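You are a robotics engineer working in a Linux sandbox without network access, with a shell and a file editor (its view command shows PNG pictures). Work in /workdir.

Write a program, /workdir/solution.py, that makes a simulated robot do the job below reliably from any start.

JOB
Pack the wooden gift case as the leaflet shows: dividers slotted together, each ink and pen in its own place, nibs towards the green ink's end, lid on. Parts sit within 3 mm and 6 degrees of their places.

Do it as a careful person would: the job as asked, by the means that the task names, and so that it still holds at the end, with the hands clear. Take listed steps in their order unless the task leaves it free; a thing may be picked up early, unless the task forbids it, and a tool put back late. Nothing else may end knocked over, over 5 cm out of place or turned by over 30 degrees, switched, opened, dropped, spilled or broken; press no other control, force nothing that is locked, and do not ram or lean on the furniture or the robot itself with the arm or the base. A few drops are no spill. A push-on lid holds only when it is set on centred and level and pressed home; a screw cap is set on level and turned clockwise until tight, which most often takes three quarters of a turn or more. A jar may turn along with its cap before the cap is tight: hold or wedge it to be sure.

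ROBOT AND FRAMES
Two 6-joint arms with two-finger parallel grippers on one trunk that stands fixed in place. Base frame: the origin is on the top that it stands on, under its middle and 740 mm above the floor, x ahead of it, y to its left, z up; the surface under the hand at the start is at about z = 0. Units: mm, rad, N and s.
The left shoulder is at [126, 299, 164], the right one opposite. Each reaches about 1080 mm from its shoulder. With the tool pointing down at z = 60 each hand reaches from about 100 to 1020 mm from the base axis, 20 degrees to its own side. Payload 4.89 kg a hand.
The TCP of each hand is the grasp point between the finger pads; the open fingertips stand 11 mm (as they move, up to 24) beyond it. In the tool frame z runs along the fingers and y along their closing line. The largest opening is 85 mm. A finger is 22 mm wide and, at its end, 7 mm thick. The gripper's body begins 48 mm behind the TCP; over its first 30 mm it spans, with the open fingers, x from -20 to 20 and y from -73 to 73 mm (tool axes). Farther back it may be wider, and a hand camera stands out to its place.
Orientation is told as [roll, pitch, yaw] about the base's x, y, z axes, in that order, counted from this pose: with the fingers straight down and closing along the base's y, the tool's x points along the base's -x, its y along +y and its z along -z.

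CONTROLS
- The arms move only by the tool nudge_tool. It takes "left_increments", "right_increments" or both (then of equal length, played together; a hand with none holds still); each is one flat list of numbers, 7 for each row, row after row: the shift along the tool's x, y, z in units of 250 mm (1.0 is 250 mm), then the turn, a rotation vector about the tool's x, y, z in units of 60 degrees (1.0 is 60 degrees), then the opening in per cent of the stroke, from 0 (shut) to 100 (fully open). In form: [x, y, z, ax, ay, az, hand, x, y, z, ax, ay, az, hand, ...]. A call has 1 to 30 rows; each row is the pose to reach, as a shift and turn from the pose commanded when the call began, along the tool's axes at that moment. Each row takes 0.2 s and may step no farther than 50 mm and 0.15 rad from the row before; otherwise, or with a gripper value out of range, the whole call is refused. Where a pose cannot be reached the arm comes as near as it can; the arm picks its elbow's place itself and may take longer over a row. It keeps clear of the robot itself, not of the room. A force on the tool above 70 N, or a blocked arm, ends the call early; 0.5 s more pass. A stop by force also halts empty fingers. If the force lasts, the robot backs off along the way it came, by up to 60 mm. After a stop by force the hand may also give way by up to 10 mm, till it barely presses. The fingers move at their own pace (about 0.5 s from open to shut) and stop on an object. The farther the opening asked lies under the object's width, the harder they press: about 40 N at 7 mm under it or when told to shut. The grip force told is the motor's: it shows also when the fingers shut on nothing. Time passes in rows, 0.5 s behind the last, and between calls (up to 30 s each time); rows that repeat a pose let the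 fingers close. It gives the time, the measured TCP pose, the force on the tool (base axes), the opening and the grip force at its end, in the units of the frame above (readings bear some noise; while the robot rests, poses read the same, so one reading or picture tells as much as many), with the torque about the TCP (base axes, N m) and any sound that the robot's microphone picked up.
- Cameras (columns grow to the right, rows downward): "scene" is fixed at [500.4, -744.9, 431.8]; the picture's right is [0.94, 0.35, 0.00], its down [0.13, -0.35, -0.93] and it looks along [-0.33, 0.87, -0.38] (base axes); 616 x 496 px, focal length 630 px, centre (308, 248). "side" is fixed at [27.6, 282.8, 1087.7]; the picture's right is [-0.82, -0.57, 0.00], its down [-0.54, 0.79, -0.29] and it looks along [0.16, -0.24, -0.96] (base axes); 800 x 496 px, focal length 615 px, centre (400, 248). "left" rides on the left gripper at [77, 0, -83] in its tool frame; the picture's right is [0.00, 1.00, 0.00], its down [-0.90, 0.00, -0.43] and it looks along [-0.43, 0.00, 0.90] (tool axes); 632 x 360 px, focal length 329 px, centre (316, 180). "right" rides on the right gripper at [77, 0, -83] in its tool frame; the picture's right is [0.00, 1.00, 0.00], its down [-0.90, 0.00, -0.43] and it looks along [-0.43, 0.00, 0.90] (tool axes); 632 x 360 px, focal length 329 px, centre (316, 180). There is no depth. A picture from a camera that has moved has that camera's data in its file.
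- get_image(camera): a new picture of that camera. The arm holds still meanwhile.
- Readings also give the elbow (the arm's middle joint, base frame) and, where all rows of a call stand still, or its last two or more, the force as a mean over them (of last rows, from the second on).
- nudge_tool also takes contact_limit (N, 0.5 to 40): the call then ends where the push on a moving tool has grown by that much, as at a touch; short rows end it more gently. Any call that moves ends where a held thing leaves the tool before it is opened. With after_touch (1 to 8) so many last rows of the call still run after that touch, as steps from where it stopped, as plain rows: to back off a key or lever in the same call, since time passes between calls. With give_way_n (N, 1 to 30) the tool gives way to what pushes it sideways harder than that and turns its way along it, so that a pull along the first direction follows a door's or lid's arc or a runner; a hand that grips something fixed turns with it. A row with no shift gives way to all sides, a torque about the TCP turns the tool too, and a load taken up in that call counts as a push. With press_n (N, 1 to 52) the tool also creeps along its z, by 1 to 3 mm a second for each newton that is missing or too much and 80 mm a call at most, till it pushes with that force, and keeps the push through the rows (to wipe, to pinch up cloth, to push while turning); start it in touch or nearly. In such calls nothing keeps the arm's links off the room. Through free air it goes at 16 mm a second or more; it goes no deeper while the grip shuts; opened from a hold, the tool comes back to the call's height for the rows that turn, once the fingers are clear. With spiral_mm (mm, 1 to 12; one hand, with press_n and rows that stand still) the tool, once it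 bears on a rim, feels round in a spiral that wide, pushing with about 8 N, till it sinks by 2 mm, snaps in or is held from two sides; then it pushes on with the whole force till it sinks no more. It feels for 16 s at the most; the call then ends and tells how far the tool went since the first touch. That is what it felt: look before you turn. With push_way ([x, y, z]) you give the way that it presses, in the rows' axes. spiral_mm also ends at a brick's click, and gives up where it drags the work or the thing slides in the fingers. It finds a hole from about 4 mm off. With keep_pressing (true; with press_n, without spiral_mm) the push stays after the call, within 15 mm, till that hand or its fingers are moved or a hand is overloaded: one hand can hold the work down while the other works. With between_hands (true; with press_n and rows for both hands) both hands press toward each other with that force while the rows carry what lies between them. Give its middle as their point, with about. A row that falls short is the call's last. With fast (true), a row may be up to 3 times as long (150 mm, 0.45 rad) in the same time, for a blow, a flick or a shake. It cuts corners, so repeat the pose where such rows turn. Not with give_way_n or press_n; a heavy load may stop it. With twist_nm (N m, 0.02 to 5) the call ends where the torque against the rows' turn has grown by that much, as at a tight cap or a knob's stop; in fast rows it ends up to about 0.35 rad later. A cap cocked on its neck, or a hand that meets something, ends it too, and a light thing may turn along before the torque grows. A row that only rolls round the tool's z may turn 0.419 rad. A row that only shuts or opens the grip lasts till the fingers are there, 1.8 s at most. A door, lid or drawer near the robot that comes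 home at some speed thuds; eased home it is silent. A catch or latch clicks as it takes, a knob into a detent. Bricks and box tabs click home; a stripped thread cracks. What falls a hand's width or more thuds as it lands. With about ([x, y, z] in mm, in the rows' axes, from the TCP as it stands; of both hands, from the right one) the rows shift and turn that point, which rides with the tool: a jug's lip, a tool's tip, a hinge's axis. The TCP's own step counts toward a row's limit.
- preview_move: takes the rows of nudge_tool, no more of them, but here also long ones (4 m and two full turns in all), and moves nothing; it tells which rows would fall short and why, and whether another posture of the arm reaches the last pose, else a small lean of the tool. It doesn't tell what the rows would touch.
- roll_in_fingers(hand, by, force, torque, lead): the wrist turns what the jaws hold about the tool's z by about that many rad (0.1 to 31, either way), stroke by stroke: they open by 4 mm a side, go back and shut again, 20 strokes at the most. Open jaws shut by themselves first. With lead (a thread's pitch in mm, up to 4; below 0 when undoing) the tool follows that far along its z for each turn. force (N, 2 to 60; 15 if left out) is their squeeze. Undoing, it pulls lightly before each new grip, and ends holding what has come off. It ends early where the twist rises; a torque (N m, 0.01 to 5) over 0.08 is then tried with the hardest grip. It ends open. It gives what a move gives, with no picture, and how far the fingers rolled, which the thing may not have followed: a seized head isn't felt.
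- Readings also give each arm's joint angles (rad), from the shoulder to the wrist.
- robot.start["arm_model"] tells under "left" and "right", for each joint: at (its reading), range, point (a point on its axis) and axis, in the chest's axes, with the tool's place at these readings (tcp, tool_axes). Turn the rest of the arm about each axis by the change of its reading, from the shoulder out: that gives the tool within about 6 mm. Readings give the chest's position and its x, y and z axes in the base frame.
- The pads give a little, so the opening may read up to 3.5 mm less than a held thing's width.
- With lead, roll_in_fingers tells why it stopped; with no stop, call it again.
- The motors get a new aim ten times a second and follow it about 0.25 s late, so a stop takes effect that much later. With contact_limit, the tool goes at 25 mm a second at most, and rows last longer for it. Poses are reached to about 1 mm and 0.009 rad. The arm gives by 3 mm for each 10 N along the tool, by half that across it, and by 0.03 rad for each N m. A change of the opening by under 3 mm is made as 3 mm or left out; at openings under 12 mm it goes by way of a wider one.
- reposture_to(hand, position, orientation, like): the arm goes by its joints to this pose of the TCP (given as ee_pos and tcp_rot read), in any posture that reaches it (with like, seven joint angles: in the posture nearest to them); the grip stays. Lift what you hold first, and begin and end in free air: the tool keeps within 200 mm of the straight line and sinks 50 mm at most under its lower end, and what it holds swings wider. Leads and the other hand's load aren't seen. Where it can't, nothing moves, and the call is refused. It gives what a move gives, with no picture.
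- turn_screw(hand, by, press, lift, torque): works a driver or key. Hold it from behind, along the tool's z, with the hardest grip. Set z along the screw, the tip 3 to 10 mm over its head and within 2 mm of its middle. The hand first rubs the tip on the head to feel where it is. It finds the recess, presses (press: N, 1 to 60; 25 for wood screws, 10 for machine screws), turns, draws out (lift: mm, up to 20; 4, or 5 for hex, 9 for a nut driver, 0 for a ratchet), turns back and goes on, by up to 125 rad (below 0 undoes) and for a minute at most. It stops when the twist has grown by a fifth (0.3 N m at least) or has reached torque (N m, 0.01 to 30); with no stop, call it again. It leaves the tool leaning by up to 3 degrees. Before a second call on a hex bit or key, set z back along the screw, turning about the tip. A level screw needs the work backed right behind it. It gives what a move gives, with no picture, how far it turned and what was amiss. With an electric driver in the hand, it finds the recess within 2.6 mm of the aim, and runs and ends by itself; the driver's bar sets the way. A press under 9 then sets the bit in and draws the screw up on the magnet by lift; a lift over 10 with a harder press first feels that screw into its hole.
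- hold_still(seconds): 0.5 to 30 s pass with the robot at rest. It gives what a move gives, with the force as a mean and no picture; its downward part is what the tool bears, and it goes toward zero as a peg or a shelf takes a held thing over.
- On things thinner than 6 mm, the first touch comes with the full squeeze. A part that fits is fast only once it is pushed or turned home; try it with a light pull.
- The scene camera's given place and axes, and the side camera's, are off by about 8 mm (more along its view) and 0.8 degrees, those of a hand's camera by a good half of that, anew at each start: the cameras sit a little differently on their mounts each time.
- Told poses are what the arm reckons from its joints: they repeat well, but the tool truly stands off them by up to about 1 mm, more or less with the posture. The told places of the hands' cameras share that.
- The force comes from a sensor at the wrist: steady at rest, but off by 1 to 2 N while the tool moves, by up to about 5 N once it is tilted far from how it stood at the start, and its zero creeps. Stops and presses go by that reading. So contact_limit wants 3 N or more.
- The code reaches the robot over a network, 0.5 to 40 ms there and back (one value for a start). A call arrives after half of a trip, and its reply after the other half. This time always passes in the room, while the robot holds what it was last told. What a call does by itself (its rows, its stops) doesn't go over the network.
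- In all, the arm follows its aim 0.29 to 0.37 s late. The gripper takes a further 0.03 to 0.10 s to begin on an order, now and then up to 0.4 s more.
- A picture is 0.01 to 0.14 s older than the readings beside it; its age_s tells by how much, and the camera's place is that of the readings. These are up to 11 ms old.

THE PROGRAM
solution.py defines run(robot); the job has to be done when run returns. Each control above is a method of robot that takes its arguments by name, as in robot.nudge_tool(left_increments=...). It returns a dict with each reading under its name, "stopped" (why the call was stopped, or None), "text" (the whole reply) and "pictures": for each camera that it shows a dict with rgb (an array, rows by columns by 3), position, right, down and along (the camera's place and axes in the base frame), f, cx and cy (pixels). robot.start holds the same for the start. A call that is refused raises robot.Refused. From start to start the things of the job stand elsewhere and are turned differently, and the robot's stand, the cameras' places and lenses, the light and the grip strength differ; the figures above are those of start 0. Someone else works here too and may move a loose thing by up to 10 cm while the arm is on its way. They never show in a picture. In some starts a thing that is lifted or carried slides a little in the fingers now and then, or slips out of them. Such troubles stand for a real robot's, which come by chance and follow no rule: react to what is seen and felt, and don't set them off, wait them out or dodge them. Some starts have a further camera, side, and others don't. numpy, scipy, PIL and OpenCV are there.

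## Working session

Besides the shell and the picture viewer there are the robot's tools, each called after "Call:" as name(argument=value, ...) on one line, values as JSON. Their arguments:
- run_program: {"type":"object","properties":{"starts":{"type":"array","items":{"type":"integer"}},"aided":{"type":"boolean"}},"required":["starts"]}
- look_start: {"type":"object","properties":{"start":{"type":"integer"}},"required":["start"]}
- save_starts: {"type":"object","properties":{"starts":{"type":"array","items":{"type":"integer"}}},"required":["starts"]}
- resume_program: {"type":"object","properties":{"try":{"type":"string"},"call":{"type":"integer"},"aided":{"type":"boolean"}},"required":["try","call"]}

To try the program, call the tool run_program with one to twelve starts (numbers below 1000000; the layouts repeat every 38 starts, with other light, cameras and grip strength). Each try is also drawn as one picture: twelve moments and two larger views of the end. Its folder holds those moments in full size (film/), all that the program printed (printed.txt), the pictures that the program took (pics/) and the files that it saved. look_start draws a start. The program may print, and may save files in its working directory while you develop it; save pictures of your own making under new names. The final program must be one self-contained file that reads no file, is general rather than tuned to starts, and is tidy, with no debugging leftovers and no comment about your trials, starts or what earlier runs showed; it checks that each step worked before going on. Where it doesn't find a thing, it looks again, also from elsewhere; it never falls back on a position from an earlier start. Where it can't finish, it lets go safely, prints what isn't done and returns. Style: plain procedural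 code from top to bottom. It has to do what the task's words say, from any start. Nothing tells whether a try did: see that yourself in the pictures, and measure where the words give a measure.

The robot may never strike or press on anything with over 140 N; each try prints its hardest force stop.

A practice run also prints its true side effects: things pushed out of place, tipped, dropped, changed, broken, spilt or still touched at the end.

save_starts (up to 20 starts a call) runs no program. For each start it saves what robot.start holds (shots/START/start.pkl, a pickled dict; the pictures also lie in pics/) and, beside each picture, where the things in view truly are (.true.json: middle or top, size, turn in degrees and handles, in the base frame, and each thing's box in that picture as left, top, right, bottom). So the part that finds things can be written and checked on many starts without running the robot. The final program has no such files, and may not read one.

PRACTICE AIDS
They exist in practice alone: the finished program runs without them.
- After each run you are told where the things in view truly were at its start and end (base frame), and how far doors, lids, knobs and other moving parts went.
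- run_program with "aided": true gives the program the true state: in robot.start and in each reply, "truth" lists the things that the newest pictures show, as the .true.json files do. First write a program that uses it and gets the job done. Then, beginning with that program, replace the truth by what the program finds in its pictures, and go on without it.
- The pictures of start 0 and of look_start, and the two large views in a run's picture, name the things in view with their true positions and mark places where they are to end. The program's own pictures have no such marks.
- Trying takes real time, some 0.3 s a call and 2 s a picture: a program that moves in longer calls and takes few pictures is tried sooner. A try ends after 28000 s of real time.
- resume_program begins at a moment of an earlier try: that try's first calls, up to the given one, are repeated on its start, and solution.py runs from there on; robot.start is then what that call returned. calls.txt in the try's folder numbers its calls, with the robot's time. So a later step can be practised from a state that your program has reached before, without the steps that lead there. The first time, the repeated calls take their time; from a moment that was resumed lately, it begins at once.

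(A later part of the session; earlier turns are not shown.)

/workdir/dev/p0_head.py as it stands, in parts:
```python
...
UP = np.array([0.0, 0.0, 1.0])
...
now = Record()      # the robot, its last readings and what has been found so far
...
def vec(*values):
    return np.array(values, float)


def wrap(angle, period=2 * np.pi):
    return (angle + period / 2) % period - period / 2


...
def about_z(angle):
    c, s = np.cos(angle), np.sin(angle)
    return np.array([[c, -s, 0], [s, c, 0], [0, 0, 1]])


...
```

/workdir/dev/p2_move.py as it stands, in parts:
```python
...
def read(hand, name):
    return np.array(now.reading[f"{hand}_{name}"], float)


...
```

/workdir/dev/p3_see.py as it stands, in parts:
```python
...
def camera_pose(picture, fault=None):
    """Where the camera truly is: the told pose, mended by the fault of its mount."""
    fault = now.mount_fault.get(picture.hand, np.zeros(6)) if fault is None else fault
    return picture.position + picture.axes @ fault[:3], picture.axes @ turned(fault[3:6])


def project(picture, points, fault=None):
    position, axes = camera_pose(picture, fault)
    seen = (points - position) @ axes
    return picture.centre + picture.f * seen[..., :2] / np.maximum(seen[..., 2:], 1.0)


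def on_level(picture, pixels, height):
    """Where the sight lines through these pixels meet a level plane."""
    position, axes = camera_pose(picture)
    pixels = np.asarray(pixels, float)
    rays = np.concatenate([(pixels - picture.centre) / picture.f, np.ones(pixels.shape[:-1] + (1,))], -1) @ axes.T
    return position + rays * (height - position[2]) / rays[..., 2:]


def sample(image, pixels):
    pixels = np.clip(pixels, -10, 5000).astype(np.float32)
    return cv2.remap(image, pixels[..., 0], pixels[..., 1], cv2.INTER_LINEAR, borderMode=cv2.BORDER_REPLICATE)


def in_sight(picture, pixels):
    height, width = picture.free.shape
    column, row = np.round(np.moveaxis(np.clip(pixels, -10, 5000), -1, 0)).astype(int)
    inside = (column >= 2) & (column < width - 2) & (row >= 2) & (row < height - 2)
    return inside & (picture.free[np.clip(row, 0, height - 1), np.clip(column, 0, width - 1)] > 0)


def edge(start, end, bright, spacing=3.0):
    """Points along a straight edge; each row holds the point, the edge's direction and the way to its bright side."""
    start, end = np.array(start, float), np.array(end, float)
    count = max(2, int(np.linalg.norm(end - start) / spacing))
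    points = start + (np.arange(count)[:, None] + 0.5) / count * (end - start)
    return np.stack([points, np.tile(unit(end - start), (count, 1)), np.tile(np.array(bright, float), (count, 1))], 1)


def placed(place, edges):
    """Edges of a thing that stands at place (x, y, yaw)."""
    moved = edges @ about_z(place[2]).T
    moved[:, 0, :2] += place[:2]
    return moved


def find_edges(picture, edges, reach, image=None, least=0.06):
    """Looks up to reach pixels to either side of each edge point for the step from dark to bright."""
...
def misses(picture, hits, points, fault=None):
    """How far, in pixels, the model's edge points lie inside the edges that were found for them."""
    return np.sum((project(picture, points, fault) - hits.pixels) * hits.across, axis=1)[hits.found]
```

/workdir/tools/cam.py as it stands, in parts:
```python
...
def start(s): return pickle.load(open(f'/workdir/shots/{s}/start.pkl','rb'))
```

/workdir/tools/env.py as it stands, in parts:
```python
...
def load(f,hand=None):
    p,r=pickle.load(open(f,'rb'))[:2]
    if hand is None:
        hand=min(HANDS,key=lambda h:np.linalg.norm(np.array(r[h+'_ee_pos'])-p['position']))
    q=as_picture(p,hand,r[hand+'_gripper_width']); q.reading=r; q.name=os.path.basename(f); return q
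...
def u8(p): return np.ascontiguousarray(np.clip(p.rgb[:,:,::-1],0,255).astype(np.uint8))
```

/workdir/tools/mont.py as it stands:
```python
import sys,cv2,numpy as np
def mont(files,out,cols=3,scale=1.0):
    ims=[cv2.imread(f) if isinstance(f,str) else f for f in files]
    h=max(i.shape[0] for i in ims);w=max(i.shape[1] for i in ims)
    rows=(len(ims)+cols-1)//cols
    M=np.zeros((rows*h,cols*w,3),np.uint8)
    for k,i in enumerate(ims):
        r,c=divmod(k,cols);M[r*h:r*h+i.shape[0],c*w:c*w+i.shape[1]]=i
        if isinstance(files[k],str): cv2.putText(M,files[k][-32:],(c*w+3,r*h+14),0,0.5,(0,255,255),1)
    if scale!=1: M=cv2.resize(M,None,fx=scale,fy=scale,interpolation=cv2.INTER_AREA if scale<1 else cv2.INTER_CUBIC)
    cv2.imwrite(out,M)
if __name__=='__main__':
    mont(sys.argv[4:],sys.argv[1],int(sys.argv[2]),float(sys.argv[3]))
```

Call:
run_program(starts=[1,3,6,7,8,10,17,25], aided=true)

```text
start 1: the program ran to its end; ended at 81 s after 56 calls; force stops 0; side effects: none; picture: runs/006_start1/film.png
truly, at the start (base frame, mm): wooden gift case middle [326.0, -122.0, 18.0], turned 3.0 degrees; long divider middle [365.0, 100.0, 19.0], turned -90.0 degrees; long divider middle [405.0, 100.0, 19.0], turned -90.0 degrees; notched divider middle [245.0, 100.0, 19.0], turned -90.0 degrees; notched divider middle [285.0, 100.0, 19.0], turned -90.0 degrees; notched divider middle [325.0, 100.0, 19.0], turned -90.0 degrees; small red ink bottle middle [173.0, -253.0, 26.0], turned 141.0 degrees; small orange ink bottle middle [321.0, -553.0, 26.0], turned 155.0 degrees; small yellow ink bottle middle [488.0, -148.0, 26.0], turned 112.0 degrees; small green ink bottle middle [179.0, -332.0, 26.0], turned 2.0 degrees; small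 teal ink bottle middle [517.0, -251.0, 26.0], turned -30.0 degrees; small blue ink bottle middle [134.0, -547.0, 26.0], turned -137.0 degrees; small purple ink bottle middle [282.0, -330.0, 26.0], turned 125.0 degrees; small pink ink bottle middle [176.0, -91.0, 26.0], turned -74.0 degrees; blue gift pen middle [468.0, 140.0, 23.0], turned -90.0 degrees; red gift pen middle [512.0, 140.0, 23.0], turned -90.0 degrees
truly, at the end (base frame, mm): wooden gift case middle [326.0, -122.0, 18.0], turned 3.0 degrees; long divider middle [365.0, 100.0, 19.0], turned -90.0 degrees; long divider middle [405.0, 100.0, 19.0], turned -90.0 degrees; notched divider middle [245.0, 100.0, 19.0], turned -90.0 degrees; notched divider middle [285.0, 100.0, 19.0], turned -90.0 degrees; notched divider middle [325.0, 100.0, 19.0], turned -90.0 degrees; small red ink bottle middle [173.0, -253.0, 26.0], turned 141.0 degrees; small orange ink bottle middle [321.0, -553.0, 26.0], turned 155.0 degrees; small yellow ink bottle middle [488.0, -148.0, 26.0], turned 112.0 degrees; small green ink bottle middle [179.0, -332.0, 26.0], turned 2.0 degrees; small teal ink bottle middle [517.0, -251.0, 26.0], turned -30.0 degrees; small blue ink bottle middle [134.0, -547.0, 26.0], turned -137.0 degrees; small purple ink bottle middle [282.0, -330.0, 26.0], turned 125.0 degrees; small pink ink bottle middle [176.0, -91.0, 26.0], turned -74.0 degrees; blue gift pen middle [468.0, 140.0, 23.0], turned -90.0 degrees; red gift pen middle [512.0, 140.0, 23.0], turned -90.0 degrees

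start 3: the program ran to its end; ended at 87 s after 57 calls; force stops 0; side effects: none; picture: runs/006_start3/film.png
truly, at the start (base frame, mm): wooden gift case middle [391.0, 102.0, 18.0], turned -13.0 degrees; long divider middle [365.0, 350.0, 19.0], turned -90.0 degrees; long divider middle [405.0, 350.0, 19.0], turned -90.0 degrees; notched divider middle [245.0, 350.0, 19.0], turned -90.0 degrees; notched divider middle [285.0, 350.0, 19.0], turned -90.0 degrees; notched divider middle [325.0, 350.0, 19.0], turned -90.0 degrees; small red ink bottle middle [283.0, -177.0, 26.0], turned -30.0 degrees; small orange ink bottle middle [195.0, -211.0, 26.0], turned 69.0 degrees; small yellow ink bottle middle [302.0, -340.0, 26.0], turned 146.0 degrees; small green ink bottle middle [102.0, -7.0, 26.0], turned -113.0 degrees; small teal ink bottle middle [275.0, -247.0, 26.0], turned 37.0 degrees; small blue ink bottle middle [403.0, -70.0, 26.0], turned -129.0 degrees; small purple ink bottle middle [123.0, 91.0, 26.0], turned 20.0 degrees; small pink ink bottle middle [204.0, 131.0, 26.0], turned 57.0 degrees; blue gift pen middle [467.0, 361.0, 23.0], turned -95.0 degrees; red gift pen middle [512.0, 390.0, 23.0], turned -90.0 degrees
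truly, at the end (base frame, mm): wooden gift case middle [391.0, 102.0, 18.0], turned -13.0 degrees; long divider middle [365.0, 350.0, 19.0], turned -90.0 degrees; long divider middle [405.0, 350.0, 19.0], turned -90.0 degrees; notched divider middle [245.0, 350.0, 19.0], turned -90.0 degrees; notched divider middle [285.0, 350.0, 19.0], turned -90.0 degrees; notched divider middle [325.0, 350.0, 19.0], turned -90.0 degrees; small red ink bottle middle [283.0, -177.0, 26.0], turned -30.0 degrees; small orange ink bottle middle [195.0, -211.0, 26.0], turned 69.0 degrees; small yellow ink bottle middle [302.0, -340.0, 26.0], turned 146.0 degrees; small green ink bottle middle [102.0, -7.0, 26.0], turned -113.0 degrees; small teal ink bottle middle [275.0, -247.0, 26.0], turned 37.0 degrees; small blue ink bottle middle [403.0, -70.0, 26.0], turned -129.0 degrees; small purple ink bottle middle [123.0, 91.0, 26.0], turned 20.0 degrees; small pink ink bottle middle [204.0, 131.0, 26.0], turned 57.0 degrees; blue gift pen middle [467.0, 361.0, 23.0], turned -95.0 degrees; red gift pen middle [512.0, 390.0, 23.0], turned -90.0 degrees

start 6: the program ran to its end; ended at 62 s after 43 calls; force stops 0; side effects: none; picture: runs/006_start6/film.png
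truly, at the start (base frame, mm): wooden gift case middle [126.0, 176.0, 18.0], turned -74.0 degrees; long divider middle [365.0, 400.0, 19.0], turned -90.0 degrees; long divider middle [405.0, 400.0, 19.0], turned -90.0 degrees; notched divider middle [245.0, 400.0, 19.0], turned -90.0 degrees; notched divider middle [285.0, 400.0, 19.0], turned -90.0 degrees; notched divider middle [325.0, 400.0, 19.0], turned -90.0 degrees; small red ink bottle middle [279.0, 195.0, 26.0], turned 137.0 degrees; small orange ink bottle middle [108.0, -250.0, 26.0], turned 17.0 degrees; small yellow ink bottle middle [412.0, 199.0, 26.0], turned 130.0 degrees; small green ink bottle middle [285.0, 56.0, 26.0], turned 140.0 degrees; small teal ink bottle middle [174.0, -166.0, 26.0], turned 102.0 degrees; small blue ink bottle middle [209.0, -10.0, 26.0], turned 9.0 degrees; small purple ink bottle middle [296.0, -132.0, 26.0], turned -86.0 degrees; small pink ink bottle middle [316.0, -11.0, 26.0], turned 155.0 degrees; blue gift pen middle [468.0, 440.0, 23.0], turned -90.0 degrees; red gift pen middle [512.0, 439.0, 23.0], turned -77.0 degrees
truly, at the end (base frame, mm): wooden gift case middle [126.0, 176.0, 18.0], turned -74.0 degrees; long divider middle [365.0, 400.0, 19.0], turned -90.0 degrees; long divider middle [405.0, 400.0, 19.0], turned -90.0 degrees; notched divider middle [245.0, 400.0, 19.0], turned -90.0 degrees; notched divider middle [285.0, 400.0, 19.0], turned -90.0 degrees; notched divider middle [325.0, 400.0, 19.0], turned -90.0 degrees; small red ink bottle middle [279.0, 195.0, 26.0], turned 137.0 degrees; small orange ink bottle middle [108.0, -250.0, 26.0], turned 17.0 degrees; small yellow ink bottle middle [412.0, 199.0, 26.0], turned 130.0 degrees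; small green ink bottle middle [285.0, 56.0, 26.0], turned 140.0 degrees; small teal ink bottle middle [174.0, -166.0, 26.0], turned 102.0 degrees; small blue ink bottle middle [209.0, -10.0, 26.0], turned 9.0 degrees; small purple ink bottle middle [296.0, -132.0, 26.0], turned -86.0 degrees; small pink ink bottle middle [316.0, -11.0, 26.0], turned 155.0 degrees; blue gift pen middle [468.0, 440.0, 23.0], turned -90.0 degrees; red gift pen middle [512.0, 439.0, 23.0], turned -77.0 degrees
skip cr0 -76 [130. 186. 194.]
skip cr1 -17 [139. 172. 174.]
skip cr2 1 [138. 150. 123.]
skip cr3 -80 [131. 189. 126.]
skip cr4 -66 [113. 180. 174.]
skip cr5 -24 [121. 173. 136.]
skip cr6 -100 [128. 171. 253.]

start 7: the program ran to its end; ended at 85 s after 57 calls; force stops 0; side effects: none; picture: runs/006_start7/film.png
truly, at the start (base frame, mm): wooden gift case middle [363.0, 156.0, 18.0], turned 158.0 degrees; long divider middle [365.0, 400.0, 19.0], turned -90.0 degrees; long divider middle [405.0, 400.0, 19.0], turned -90.0 degrees; notched divider middle [245.0, 400.0, 19.0], turned -90.0 degrees; notched divider middle [285.0, 400.0, 19.0], turned -90.0 degrees; notched divider middle [325.0, 400.0, 19.0], turned -90.0 degrees; small red ink bottle middle [434.0, 1.0, 26.0], turned -136.0 degrees; small orange ink bottle middle [253.0, -270.0, 26.0], turned -116.0 degrees; small yellow ink bottle middle [288.0, 8.0, 26.0], turned 91.0 degrees; small green ink bottle middle [208.0, 207.0, 26.0], turned -173.0 degrees; small teal ink bottle middle [223.0, -363.0, 26.0], turned 87.0 degrees; small blue ink bottle middle [224.0, -58.0, 26.0], turned 16.0 degrees; small purple ink bottle middle [38.0, -240.0, 26.0], turned 148.0 degrees; small pink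 ink bottle middle [198.0, 56.0, 26.0], turned -109.0 degrees; blue gift pen middle [471.0, 441.0, 23.0], turned -22.0 degrees; red gift pen middle [513.0, 463.0, 23.0], turned 77.0 degrees
truly, at the end (base frame, mm): wooden gift case middle [363.0, 156.0, 18.0], turned 158.0 degrees; long divider middle [365.0, 400.0, 19.0], turned -90.0 degrees; long divider middle [405.0, 400.0, 19.0], turned -90.0 degrees; notched divider middle [245.0, 400.0, 19.0], turned -90.0 degrees; notched divider middle [285.0, 400.0, 19.0], turned -90.0 degrees; notched divider middle [325.0, 400.0, 19.0], turned -90.0 degrees; small red ink bottle middle [434.0, 1.0, 26.0], turned -136.0 degrees; small orange ink bottle middle [253.0, -270.0, 26.0], turned -116.0 degrees; small yellow ink bottle middle [288.0, 8.0, 26.0], turned 91.0 degrees; small green ink bottle middle [208.0, 207.0, 26.0], turned -173.0 degrees; small teal ink bottle middle [223.0, -363.0, 26.0], turned 87.0 degrees; small blue ink bottle middle [224.0, -58.0, 26.0], turned 16.0 degrees; small purple ink bottle middle [38.0, -240.0, 26.0], turned 148.0 degrees; small pink ink bottle middle [198.0, 56.0, 26.0], turned -109.0 degrees; blue gift pen middle [471.0, 441.0, 23.0], turned -22.0 degrees; red gift pen middle [513.0, 463.0, 23.0], turned 77.0 degrees

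start 8: the program ran to its end; ended at 86 s after 56 calls; force stops 0; side effects: none; picture: runs/006_start8/film.png
truly, at the start (base frame, mm): wooden gift case middle [227.0, 42.0, 18.0], turned 115.0 degrees; long divider middle [365.0, 300.0, 19.0], turned -90.0 degrees; long divider middle [405.0, 300.0, 19.0], turned -90.0 degrees; notched divider middle [245.0, 300.0, 19.0], turned -90.0 degrees; notched divider middle [285.0, 300.0, 19.0], turned -90.0 degrees; notched divider middle [325.0, 300.0, 19.0], turned -90.0 degrees; small red ink bottle middle [452.0, 19.0, 26.0], turned -2.0 degrees; small orange ink bottle middle [31.0, -224.0, 26.0], turned 23.0 degrees; small yellow ink bottle middle [391.0, 107.0, 26.0], turned 117.0 degrees; small green ink bottle middle [111.0, -309.0, 26.0], turned -148.0 degrees; small teal ink bottle middle [217.0, -241.0, 26.0], turned -116.0 degrees; small blue ink bottle middle [280.0, -407.0, 26.0], turned -175.0 degrees; small purple ink bottle middle [123.0, -141.0, 26.0], turned -21.0 degrees; small pink ink bottle middle [396.0, -51.0, 26.0], turned -152.0 degrees; blue gift pen middle [467.0, 364.0, 23.0], turned 87.0 degrees; red gift pen middle [512.0, 340.0, 23.0], turned -90.0 degrees
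truly, at the end (base frame, mm): wooden gift case middle [227.0, 42.0, 18.0], turned 115.0 degrees; long divider middle [365.0, 300.0, 19.0], turned -90.0 degrees; long divider middle [405.0, 300.0, 19.0], turned -90.0 degrees; notched divider middle [245.0, 300.0, 19.0], turned -90.0 degrees; notched divider middle [285.0, 300.0, 19.0], turned -90.0 degrees; notched divider middle [325.0, 300.0, 19.0], turned -90.0 degrees; small red ink bottle middle [452.0, 19.0, 26.0], turned -2.0 degrees; small orange ink bottle middle [31.0, -224.0, 26.0], turned 23.0 degrees; small yellow ink bottle middle [391.0, 107.0, 26.0], turned 117.0 degrees; small green ink bottle middle [111.0, -309.0, 26.0], turned -148.0 degrees; small teal ink bottle middle [217.0, -241.0, 26.0], turned -116.0 degrees; small blue ink bottle middle [280.0, -407.0, 26.0], turned -175.0 degrees; small purple ink bottle middle [123.0, -141.0, 26.0], turned -21.0 degrees; small pink ink bottle middle [396.0, -51.0, 26.0], turned -152.0 degrees; blue gift pen middle [467.0, 364.0, 23.0], turned 87.0 degrees; red gift pen middle [512.0, 340.0, 23.0], turned -90.0 degrees

start 10: the program ran to its end; ended at 85 s after 56 calls; force stops 0; side effects: none; picture: runs/006_start10/film.png
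truly, at the start (base frame, mm): wooden gift case middle [271.0, -24.0, 18.0], turned 173.0 degrees; long divider middle [365.0, 200.0, 19.0], turned -90.0 degrees; long divider middle [405.0, 200.0, 19.0], turned -90.0 degrees; notched divider middle [245.0, 200.0, 19.0], turned -90.0 degrees; notched divider middle [285.0, 200.0, 19.0], turned -90.0 degrees; notched divider middle [325.0, 200.0, 19.0], turned -90.0 degrees; small red ink bottle middle [275.0, -181.0, 26.0], turned -7.0 degrees; small orange ink bottle middle [78.0, -204.0, 26.0], turned 145.0 degrees; small yellow ink bottle middle [132.0, -280.0, 26.0], turned -148.0 degrees; small green ink bottle middle [469.0, -172.0, 26.0], turned -115.0 degrees; small teal ink bottle middle [232.0, -465.0, 26.0], turned -60.0 degrees; small blue ink bottle middle [232.0, -399.0, 26.0], turned -98.0 degrees; small purple ink bottle middle [335.0, -228.0, 26.0], turned -8.0 degrees; small pink ink bottle middle [200.0, -334.0, 26.0], turned -13.0 degrees; blue gift pen middle [466.0, 256.0, 23.0], turned -93.0 degrees; red gift pen middle [514.0, 266.0, 23.0], turned 84.0 degrees
truly, at the end (base frame, mm): wooden gift case middle [271.0, -24.0, 18.0], turned 173.0 degrees; long divider middle [365.0, 200.0, 19.0], turned -90.0 degrees; long divider middle [405.0, 200.0, 19.0], turned -90.0 degrees; notched divider middle [245.0, 200.0, 19.0], turned -90.0 degrees; notched divider middle [285.0, 200.0, 19.0], turned -90.0 degrees; notched divider middle [325.0, 200.0, 19.0], turned -90.0 degrees; small red ink bottle middle [275.0, -181.0, 26.0], turned -7.0 degrees; small orange ink bottle middle [78.0, -204.0, 26.0], turned 145.0 degrees; small yellow ink bottle middle [132.0, -280.0, 26.0], turned -148.0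 degrees; small green ink bottle middle [469.0, -172.0, 26.0], turned -115.0 degrees; small teal ink bottle middle [232.0, -465.0, 26.0], turned -60.0 degrees; small blue ink bottle middle [232.0, -399.0, 26.0], turned -98.0 degrees; small purple ink bottle middle [335.0, -228.0, 26.0], turned -8.0 degrees; small pink ink bottle middle [200.0, -334.0, 26.0], turned -13.0 degrees; blue gift pen middle [466.0, 256.0, 23.0], turned -93.0 degrees; red gift pen middle [514.0, 266.0, 23.0], turned 84.0 degrees

start 17: the program ran to its end; ended at 85 s after 56 calls; force stops 0; side effects: none; picture: runs/006_start17/film.png
truly, at the start (base frame, mm): wooden gift case middle [396.0, 45.0, 18.0], turned -140.0 degrees; long divider middle [365.0, 300.0, 19.0], turned -90.0 degrees; long divider middle [405.0, 300.0, 19.0], turned -90.0 degrees; notched divider middle [245.0, 300.0, 19.0], turned -90.0 degrees; notched divider middle [285.0, 300.0, 19.0], turned -90.0 degrees; notched divider middle [325.0, 300.0, 19.0], turned -90.0 degrees; small red ink bottle middle [282.0, -269.0, 26.0], turned -36.0 degrees; small orange ink bottle middle [82.0, -58.0, 26.0], turned 153.0 degrees; small yellow ink bottle middle [280.0, -450.0, 26.0], turned -47.0 degrees; small green ink bottle middle [369.0, -401.0, 26.0], turned 4.0 degrees; small teal ink bottle middle [46.0, -265.0, 26.0], turned 69.0 degrees; small blue ink bottle middle [183.0, -265.0, 26.0], turned -140.0 degrees; small purple ink bottle middle [207.0, -133.0, 26.0], turned -56.0 degrees; small pink ink bottle middle [396.0, -117.0, 26.0], turned 169.0 degrees; blue gift pen middle [467.0, 366.0, 23.0], turned 88.0 degrees; red gift pen middle [512.0, 362.0, 23.0], turned 63.0 degrees
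truly, at the end (base frame, mm): wooden gift case middle [396.0, 45.0, 18.0], turned -140.0 degrees; long divider middle [365.0, 300.0, 19.0], turned -90.0 degrees; long divider middle [405.0, 300.0, 19.0], turned -90.0 degrees; notched divider middle [245.0, 300.0, 19.0], turned -90.0 degrees; notched divider middle [285.0, 300.0, 19.0], turned -90.0 degrees; notched divider middle [325.0, 300.0, 19.0], turned -90.0 degrees; small red ink bottle middle [282.0, -269.0, 26.0], turned -36.0 degrees; small orange ink bottle middle [82.0, -58.0, 26.0], turned 153.0 degrees; small yellow ink bottle middle [280.0, -450.0, 26.0], turned -47.0 degrees; small green ink bottle middle [369.0, -401.0, 26.0], turned 4.0 degrees; small teal ink bottle middle [46.0, -265.0, 26.0], turned 69.0 degrees; small blue ink bottle middle [183.0, -265.0, 26.0], turned -140.0 degrees; small purple ink bottle middle [207.0, -133.0, 26.0], turned -56.0 degrees; small pink ink bottle middle [396.0, -117.0, 26.0], turned 169.0 degrees; blue gift pen middle [467.0, 366.0, 23.0], turned 88.0 degrees; red gift pen middle [512.0, 362.0, 23.0], turned 63.0 degrees

start 25: the program ran to its end; ended at 87 s after 57 calls; force stops 0; side effects: none; picture: runs/006_start25/film.png
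truly, at the start (base frame, mm): wooden gift case middle [365.0, 177.0, 18.0], turned -8.0 degrees; long divider middle [365.0, 400.0, 19.0], turned -90.0 degrees; long divider middle [405.0, 400.0, 19.0], turned -90.0 degrees; notched divider middle [245.0, 400.0, 19.0], turned -90.0 degrees; notched divider middle [285.0, 400.0, 19.0], turned -90.0 degrees; notched divider middle [325.0, 400.0, 19.0], turned -90.0 degrees; small red ink bottle middle [223.0, -367.0, 26.0], turned 136.0 degrees; small orange ink bottle middle [144.0, 62.0, 26.0], turned 136.0 degrees; small yellow ink bottle middle [438.0, 6.0, 26.0], turned 90.0 degrees; small green ink bottle middle [216.0, 199.0, 26.0], turned 179.0 degrees; small teal ink bottle middle [293.0, 36.0, 26.0], turned -120.0 degrees; small blue ink bottle middle [202.0, -12.0, 26.0], turned -91.0 degrees; small purple ink bottle middle [511.0, 27.0, 26.0], turned 149.0 degrees; small pink ink bottle middle [207.0, -235.0, 26.0], turned 126.0 degrees; blue gift pen middle [468.0, 440.0, 23.0], turned -90.0 degrees; red gift pen middle [512.0, 468.0, 23.0], turned 91.0 degrees
truly, at the end (base frame, mm): wooden gift case middle [365.0, 177.0, 18.0], turned -8.0 degrees; long divider middle [365.0, 400.0, 19.0], turned -90.0 degrees; long divider middle [405.0, 400.0, 19.0], turned -90.0 degrees; notched divider middle [245.0, 400.0, 19.0], turned -90.0 degrees; notched divider middle [285.0, 400.0, 19.0], turned -90.0 degrees; notched divider middle [325.0, 400.0, 19.0], turned -90.0 degrees; small red ink bottle middle [223.0, -367.0, 26.0], turned 136.0 degrees; small orange ink bottle middle [144.0, 62.0, 26.0], turned 136.0 degrees; small yellow ink bottle middle [438.0, 6.0, 26.0], turned 90.0 degrees; small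 green ink bottle middle [216.0, 199.0, 26.0], turned 179.0 degrees; small teal ink bottle middle [293.0, 36.0, 26.0], turned -120.0 degrees; small blue ink bottle middle [202.0, -12.0, 26.0], turned -91.0 degrees; small purple ink bottle middle [511.0, 27.0, 26.0], turned 149.0 degrees; small pink ink bottle middle [207.0, -235.0, 26.0], turned 126.0 degrees; blue gift pen middle [468.0, 440.0, 23.0], turned -90.0 degrees; red gift pen middle [512.0, 468.0, 23.0], turned 91.0 degrees
```

```bash
cd /workdir
cat > /tmp/t2.py <<'E'
exec(open('/workdir/tools/env.py').read())
ims=[]
for s in (8,6):
    for n in ('sL0','sL1','sR0','sR1','sR2','sR3'):
        ims.append(u8(load(f'runs/006_start{s}/{n}.pkl'))[::-1,::-1].copy())
mont(ims,'view/m.png',3,0.85)
E
python3 /tmp/t2.py
```

```text
(no output)
```

View /workdir/view/m.png

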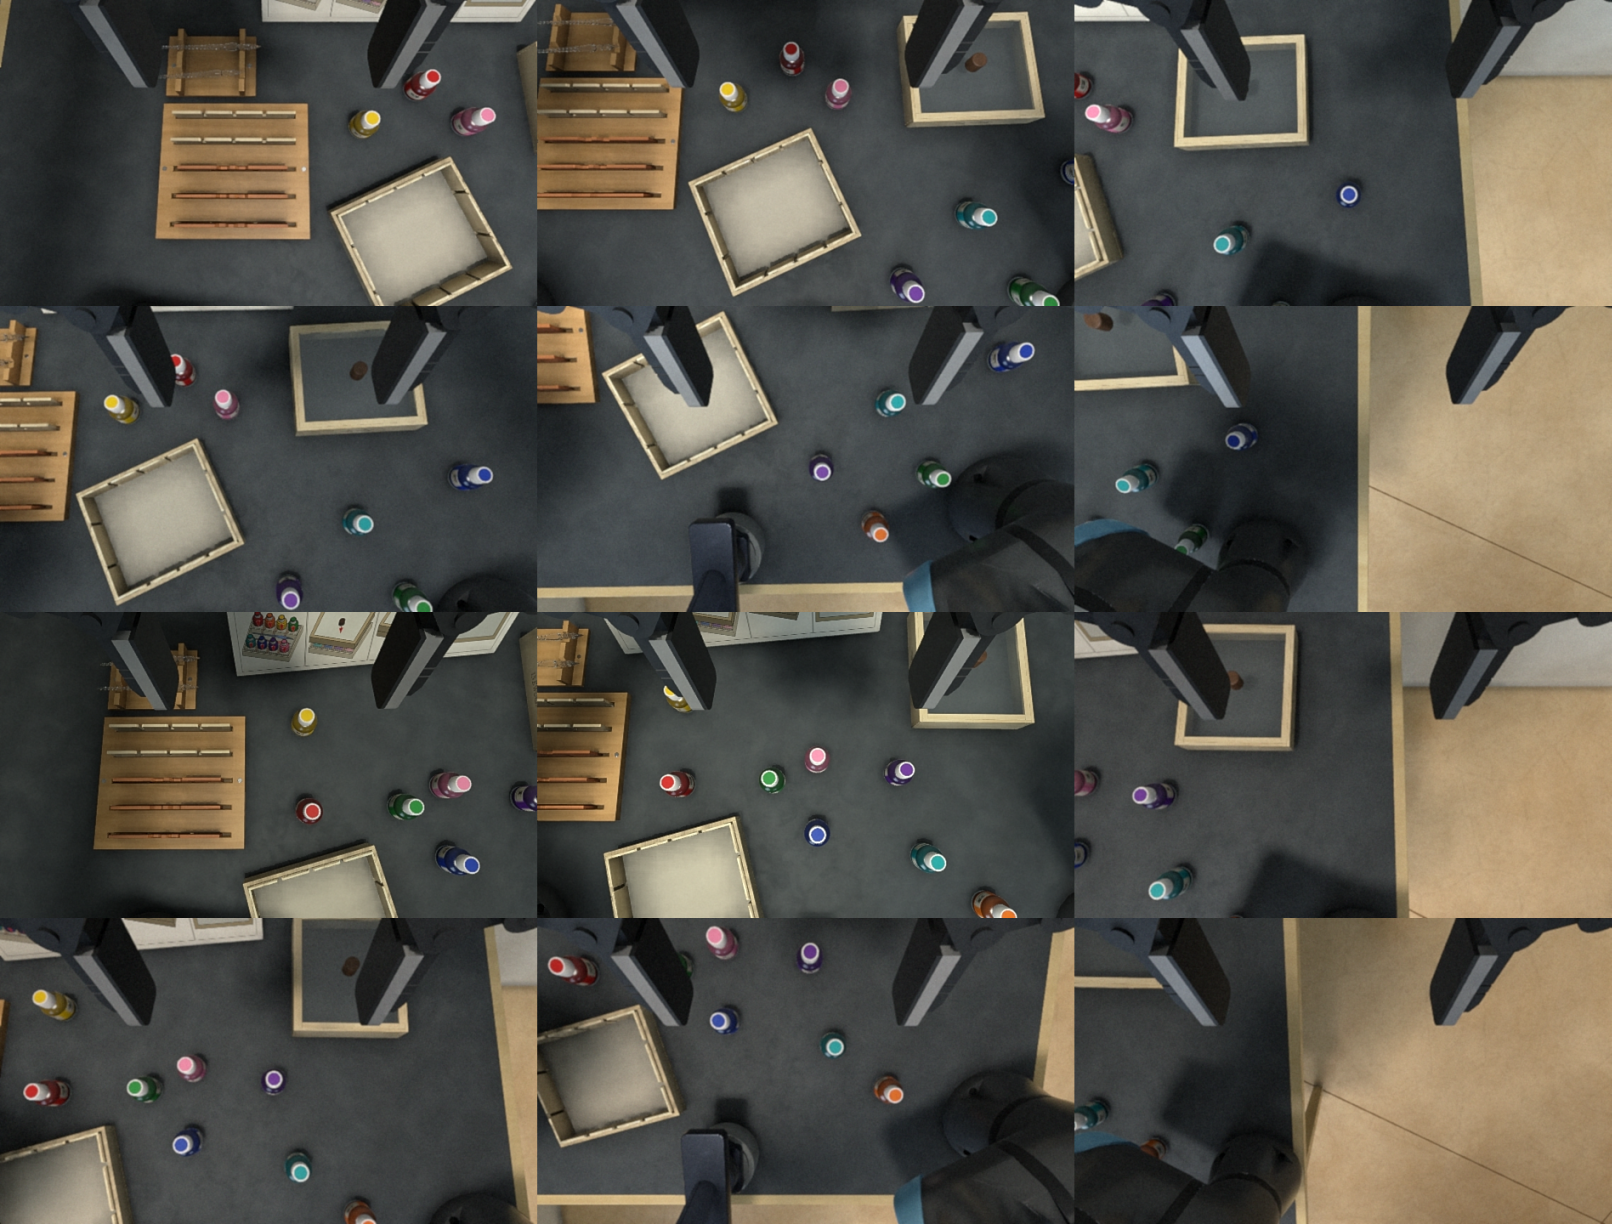

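```bash
cd /workdir && cat > dev/p4_find.py <<'E'

# ---------------------------------------------------------------- finding things

EDGE_BIAS = 0.22        # blur shifts a bright edge outward by this many pixels
CASE = Record(name="case", half=vec(95, 83), top=29.0, foot=0.0, steepest=0.75)
LID = Record(name="lid", half=vec(95, 83), top=34.0, foot=0.0, steepest=9.0)
RACK = Record(name="divider rack", half=vec(110, 105), top=12.0, foot=0.0, steepest=9.0)
REST = Record(name="pen rest", half=vec(68, 45), top=6.0, foot=0.0, steepest=9.0)


def level_view(picture, image, place, height, half, pitch):
    """The image laid out on a level plane round place; columns run along the place's x and rows along its y."""
    position, axes = camera_pose(picture)
    count = 2 * np.round(np.array(half) / pitch).astype(int) + 1
    frame = about_z(place[2]) * pitch
    first = vec(place[0], place[1], height) - frame[:, :2] @ (count // 2)
    lens = np.array([[picture.f, 0, picture.centre[0]], [0, picture.f, picture.centre[1]], [0, 0, 1]])
    warp = lens @ axes.T @ np.column_stack([frame[:, 0], frame[:, 1], first - position])
    return cv2.warpPerspective(image, warp, (int(count[0]), int(count[1])), flags=cv2.INTER_LINEAR | cv2.WARP_INVERSE_MAP)


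def to_base(place, point):
    return about_z(place[2]) @ point + vec(place[0], place[1], 0)


def to_local(place, point):
    return (point - vec(place[0], place[1], 0)) @ about_z(place[2])


def below(picture):
    """The place on the table at the picture's middle."""
    return np.append(on_level(picture, picture.centre, 0.0)[:2], 0.0)


def box_guesses(picture, box, count=4):
    """Places where the outline of a bright box of this size stands out from the dark table."""
    pitch, cells = 3.0, 140
    brightness = cv2.GaussianBlur(np.log(picture.grey + 12), (0, 0), 0.8)
    free = cv2.erode(picture.free, np.ones((9, 9), np.uint8), borderValue=0).astype(np.float32)
    along = np.arange(-cells, cells + 1) * pitch
    guesses = []
    for yaw in np.radians(np.arange(0, 180, 4)):
        place = below(picture) + [0, 0, yaw]
        eye = to_local(place, camera_pose(picture)[0])
        views = [[level_view(picture, image, place, height, (along[-1],) * 2, pitch) for image in (brightness, free)]
                 for height in (box.top, box.foot)]
        score = 0
        for axis in (0, 1):
            rises = [np.gradient(view, axis=1 - axis) * (seen > 0.99) for view, seen in views]
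            for sign in (-1, 1):
                faces_eye = (sign * (eye[axis] - along) > 0).reshape((1, -1) if axis == 0 else (-1, 1))
                step = np.clip(-sign * np.where(faces_eye, rises[1], rises[0]) * 5 - 0.2, 0, 1)
                length = int(2 * box.half[1 - axis] / pitch) | 1
                side = cv2.blur(step, (1, length) if axis == 0 else (length, 1))
                score = score + np.sqrt(np.maximum(np.roll(side, -sign * round(box.half[axis] / pitch), 1 - axis), 0) + 0.05)
        for _ in range(count):
            row, column = np.unravel_index(np.argmax(score), score.shape)
            guesses.append((score[row, column], np.append(to_base(place, vec(along[column], along[row], 0))[:2], yaw)))
            score[max(row - 20, 0):row + 20, max(column - 20, 0):column + 20] = 0
    kept = []
    for _, place in sorted(guesses, key=lambda guess: -guess[0]):
        if all(np.hypot(*(place - other)[:2]) > 40 or abs(wrap(place[2] - other[2], np.pi)) > 0.5 for other in kept):
            kept.append(place)
    return kept[:count]


def box_outline(picture, box, place):
    """The edges that a box shows against the table from this camera, in the box's own frame."""
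    eye = to_local(place, camera_pose(picture)[0])
    edges = []
    for axis in (0, 1):
        for sign in (-1, 1):
            outward, lengthwise = sign * np.eye(3)[axis], np.eye(3)[1 - axis] * (box.half[1 - axis] - 3)
            slant = (box.half[axis] - eye @ outward) / (eye[2] - box.top)
            middle = outward * box.half[axis] + UP * (box.top if slant > 0 else box.foot)
            if slant < box.steepest:
                edges.append(edge(middle - lengthwise, middle + lengthwise, -outward))
    return np.vstack(edges)


def fit_box(pictures, box, place, reaches=(8, 4, 2, 2), mount_too=False):
    """Fits a box's outline in the pictures. Gives its place and the share of the outline that agrees, or share 0."""
    hand = pictures[0].hand
    for reach in reaches:
        outlines = [box_outline(picture, box, place) for picture in pictures]
        hits = [find_edges(picture, placed(place, outline), reach) for picture, outline in zip(pictures, outlines)]
        if sum(hit.found.sum() for hit in hits) < 20:
            return place, 0.0
        trust = np.concatenate([np.where(outline[hit.found, 0, 2] == box.top, 1.0, 0.3) for outline, hit in zip(outlines, hits)])
        start = np.append(place, now.mount_fault.get(hand, np.zeros(6))) if mount_too else place

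        def residuals(values):
            fault = values[3:] if mount_too else None
            found = [misses(picture, hit, placed(values, outline)[:, 0], fault) - EDGE_BIAS
                     for picture, hit, outline in zip(pictures, hits, outlines)]
            priors = [(values[:3] - place) * [0.01, 0.01, 0.5]] + ([fault * np.repeat([0.05, 25], 3)] if mount_too else [])
            return np.concatenate([np.concatenate(found) * trust] + priors)

        values = least_squares(residuals, start, loss="cauchy", f_scale=max(0.3, reach / 4 - 0.2), x_scale="jac", max_nfev=25).x
        good = np.abs(residuals(values)[:len(trust)] / trust) < 0.9
        place = values[:3]
        if mount_too:
            now.mount_fault[hand] = values[3:]
    facing = np.concatenate([np.abs(outline[hit.found, 2, :2]) for outline, hit in zip(outlines, hits)])
    if facing[good].sum(axis=0).min() < 18:
        return place, 0.0
    return place, good.sum() / max(sum(hit.visible.sum() for hit in hits), 130)


def colour_at(pictures, points):
    """The median colour that the pictures show at these points; NaN if they are hardly seen."""
    colours = [np.empty((0, 3))]
    for picture in pictures:
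        pixels = project(picture, points)
        colours.append(sample(picture.rgb, pixels[None])[0][in_sight(picture, pixels)])
    colours = np.vstack(colours)
    return np.median(colours, axis=0) if len(colours) > len(points) / 4 else np.full(3, np.nan)


def looks_like(pictures, box, place):
    """Tells the boxes apart by their middles: the lid's is dark glass, the case's pale, the racks' orange."""
    spread = np.array([[x, y, 0] for x in np.linspace(-0.6, 0.6, 9) for y in np.linspace(-0.6, 0.6, 9)])
    inner = colour_at(pictures, np.array([to_base(place, p * np.append(box.half, 0) + 8 * UP) for p in spread]))
    rim = colour_at(pictures, placed(place, box_outline(pictures[0], box, place))[:, 0] * [1, 1, 0] + box.top * UP
                    + 3 * placed(place, box_outline(pictures[0], box, place))[:, 2])
    if box is LID:
        return inner[0] < 0.62 * rim[0]
    if box is CASE:
        return inner[0] > 0.62 * rim[0] and inner[2] / inner[0] > 0.8 * rim[2] / rim[0]
    return inner[2] < 0.68 * inner[0]


def find_box(pictures, box):
    """The box's place from pictures that may show it anywhere, or None."""
    best, best_share = None, 0.55
    for picture in pictures:
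        for guess in box_guesses(picture, box):
            place, share = fit_box([picture], box, guess)
            if share > best_share and looks_like([picture], box, place):
                best, best_share = place, share
    return best

E
cat > /tmp/t2.py <<'E'
exec(open('/workdir/tools/env.py').read())
import time
F={}
for s in (1,3,6,7,8,10,17,25):
    d=f'runs/006_start{s}/'; T=pickle.load(open(d+'truth.pk','rb')); c=T['wooden gift case']; now.mount_fault={}
    t=time.time()
    g=find_box([load(d+n+'.pkl') for n in('sL0','sL1')],CASE); t=time.time()-t
    out=f'{s}: coarse {(g[:2]-c["centre"][:2]).round(1)} {np.degrees(wrap(g[2]-np.radians(c["yaw"]),np.pi)):.1f} t{t:.1f}'
    for h in 'lr':
        P=[load(f) for f in sorted(glob.glob(d+f'c{h}?.pkl'))]
        if not P: continue
        pl,sh=fit_box(P,CASE,g,(10,6,3,2,2),True)
        sp=np.array([fit_box([p],CASE,pl,(2,2))[0]-pl for p in P])
        f=now.mount_fault[P[0].hand]
        out+=f'\n   {h} n{len(P)} {(pl[:2]-c["centre"][:2]).round(2)} {np.degrees(pl[2]):.2f} sh{sh:.2f} fault {f[:3].round(1)} {(f[3:]*1e3).round(1)} spread {abs(sp[:,:2]).max():.2f} {np.degrees(abs(sp[:,2]).max()):.2f}'
    F[s]=dict(now.mount_fault)
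    print(out)
pickle.dump(F,open('/tmp/F.pk','wb'))
x=pickle.load(open('/tmp/x4.pk','rb')); now.mount_fault['left']=x[3:9]
for box,names,place in((RACK,['rack00','rack03','rack06','rack12','rack15','rack18','rack01','rack13'],vec(325,300,np.pi/2)),(REST,['pen00','pen01','pen03','pen04','pen06','pen07'],vec(490,340,np.pi/2))):
    P=[load(f'runs/005_start4/{n}.pkl') for n in names]
    for reach in (10,5,2,2):
        O=[box_outline(p,box,place) for p in P]; H=[find_edges(p,placed(place,o),reach) for p,o in zip(P,O)]
        def r(v):
            out=[]
            for p,o,h in zip(P,O,H):
                e=o.copy(); e[:,0]+=-e[:,2]*[v[3],v[4],0]; e[:,0,2]+=v[5]*(o[:,0,2]>0); out.append(misses(p,h,placed(v,e)[:,0])-.22)
            return np.concatenate(out)
        v=least_squares(r,np.r_[place,0,0,0],loss='cauchy',f_scale=reach/5).x; place=v[:3]; box.half=box.half+v[3:5]; box.top+=v[5]
    print(box.name,place.round(3),box.half.round(2),round(box.top,2),np.median(abs(r(v))).round(2))
E
python3 /tmp/t2.py
```

```text
1: coarse [ -1.6 193.8] -2.9 t0.7
   l n7 [ 11.21 197.91] -3.73 sh0.63 fault [12.9 -0.9 -9.2] [ -5.1 -32.4  62.6] spread 2.17 0.48
   r n7 [ 25.84 199.18] -7.79 sh0.65 fault [-2.4  3.5 -4. ] [  2.4   7.  144. ] spread 2.50 0.70
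3: coarse [-67.8 232.3] 13.0 t0.7
   l n7 [-17.44 235.15] -10.96 sh0.62 fault [13.9  5.7  3.1] [ -0.8 -47.4 188.1] spread 2.34 0.40
   r n7 [-61.32 228.73] -1.61 sh0.74 fault [  8.5 -12.9   5.7] [-43.4  -6.2  32.7] spread 1.72 1.66
6: coarse [209.  206.8] -15.9 t0.6
   l n7 [263.58  16.02] 49.62 sh0.77 fault [ 4.7 20.1 62.4] [ 65.5 -58.  688. ] spread 1.38 1.03
7: coarse [-38.5 227.4] 21.8 t0.7
   l n7 [-61.62 215.94] 6.23 sh0.67 fault [ 2.5 10.8 10. ] [  27.9    7.6 -118.3] spread 2.46 1.70
   r n7 [-33.91 226.72] -0.58 sh0.75 fault [-2.6  2.6  1.7] [11.   7.6 13.1] spread 2.13 0.47
8: coarse [ 96.9 239.4] 64.9 t0.7
   l n7 [ 92.16 228.58] 1.57 sh0.73 fault [  2.3 -15.   19.9] [-42.4 -11.1 -26.7] spread 2.44 1.64
   r n7 [100.51 218.32] -1.59 sh0.84 fault [-7.   6.1 28.9] [23.7 29.4 45. ] spread 1.88 1.17
10: coarse [-4.2  1.4] -0.3 t0.8
   l n7 [-1.14 -0.16] 173.08 sh1.00 fault [-1.6  0.5 -0.6] [-6.1  0.3 -7.6] spread 0.07 0.03
   r n7 [-0.47  0.51] 172.40 sh1.00 fault [ 1.7 -1.6 -2.7] [  4.8 -13.3   8.7] spread 0.21 0.02
17: coarse [  9.6 -11.1] -0.5 t0.7
   l n7 [ 11.42 -13.23] 39.87 sh0.54 fault [ 1.5 -4.1  0.4] [-1.6  0.5 -6. ] spread 0.40 0.04
   r n7 [ 13.78 -16.36] 39.16 sh0.48 fault [-1.7 -2.5 -0.4] [ 7.8 -0.5 13.8] spread 1.49 0.04
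25: coarse [-2.   3.8] 0.1 t0.5
   l n7 [-0.4   0.47] 171.27 sh1.00 fault [-0.7 -1.2 12. ] [-2.  -6.7 14.2] spread 0.17 0.03
   r n7 [-0.34  0.37] 172.47 sh1.00 fault [-1.  -0.9  0.1] [-2.2 -1.1  3. ] spread 0.19 0.04
divider rack [325.431 299.242   1.568] [109.95  99.96] 11.71 0.21
pen rest [490.415 339.543   1.568] [69.88 49.81] 5.54 0.17
```

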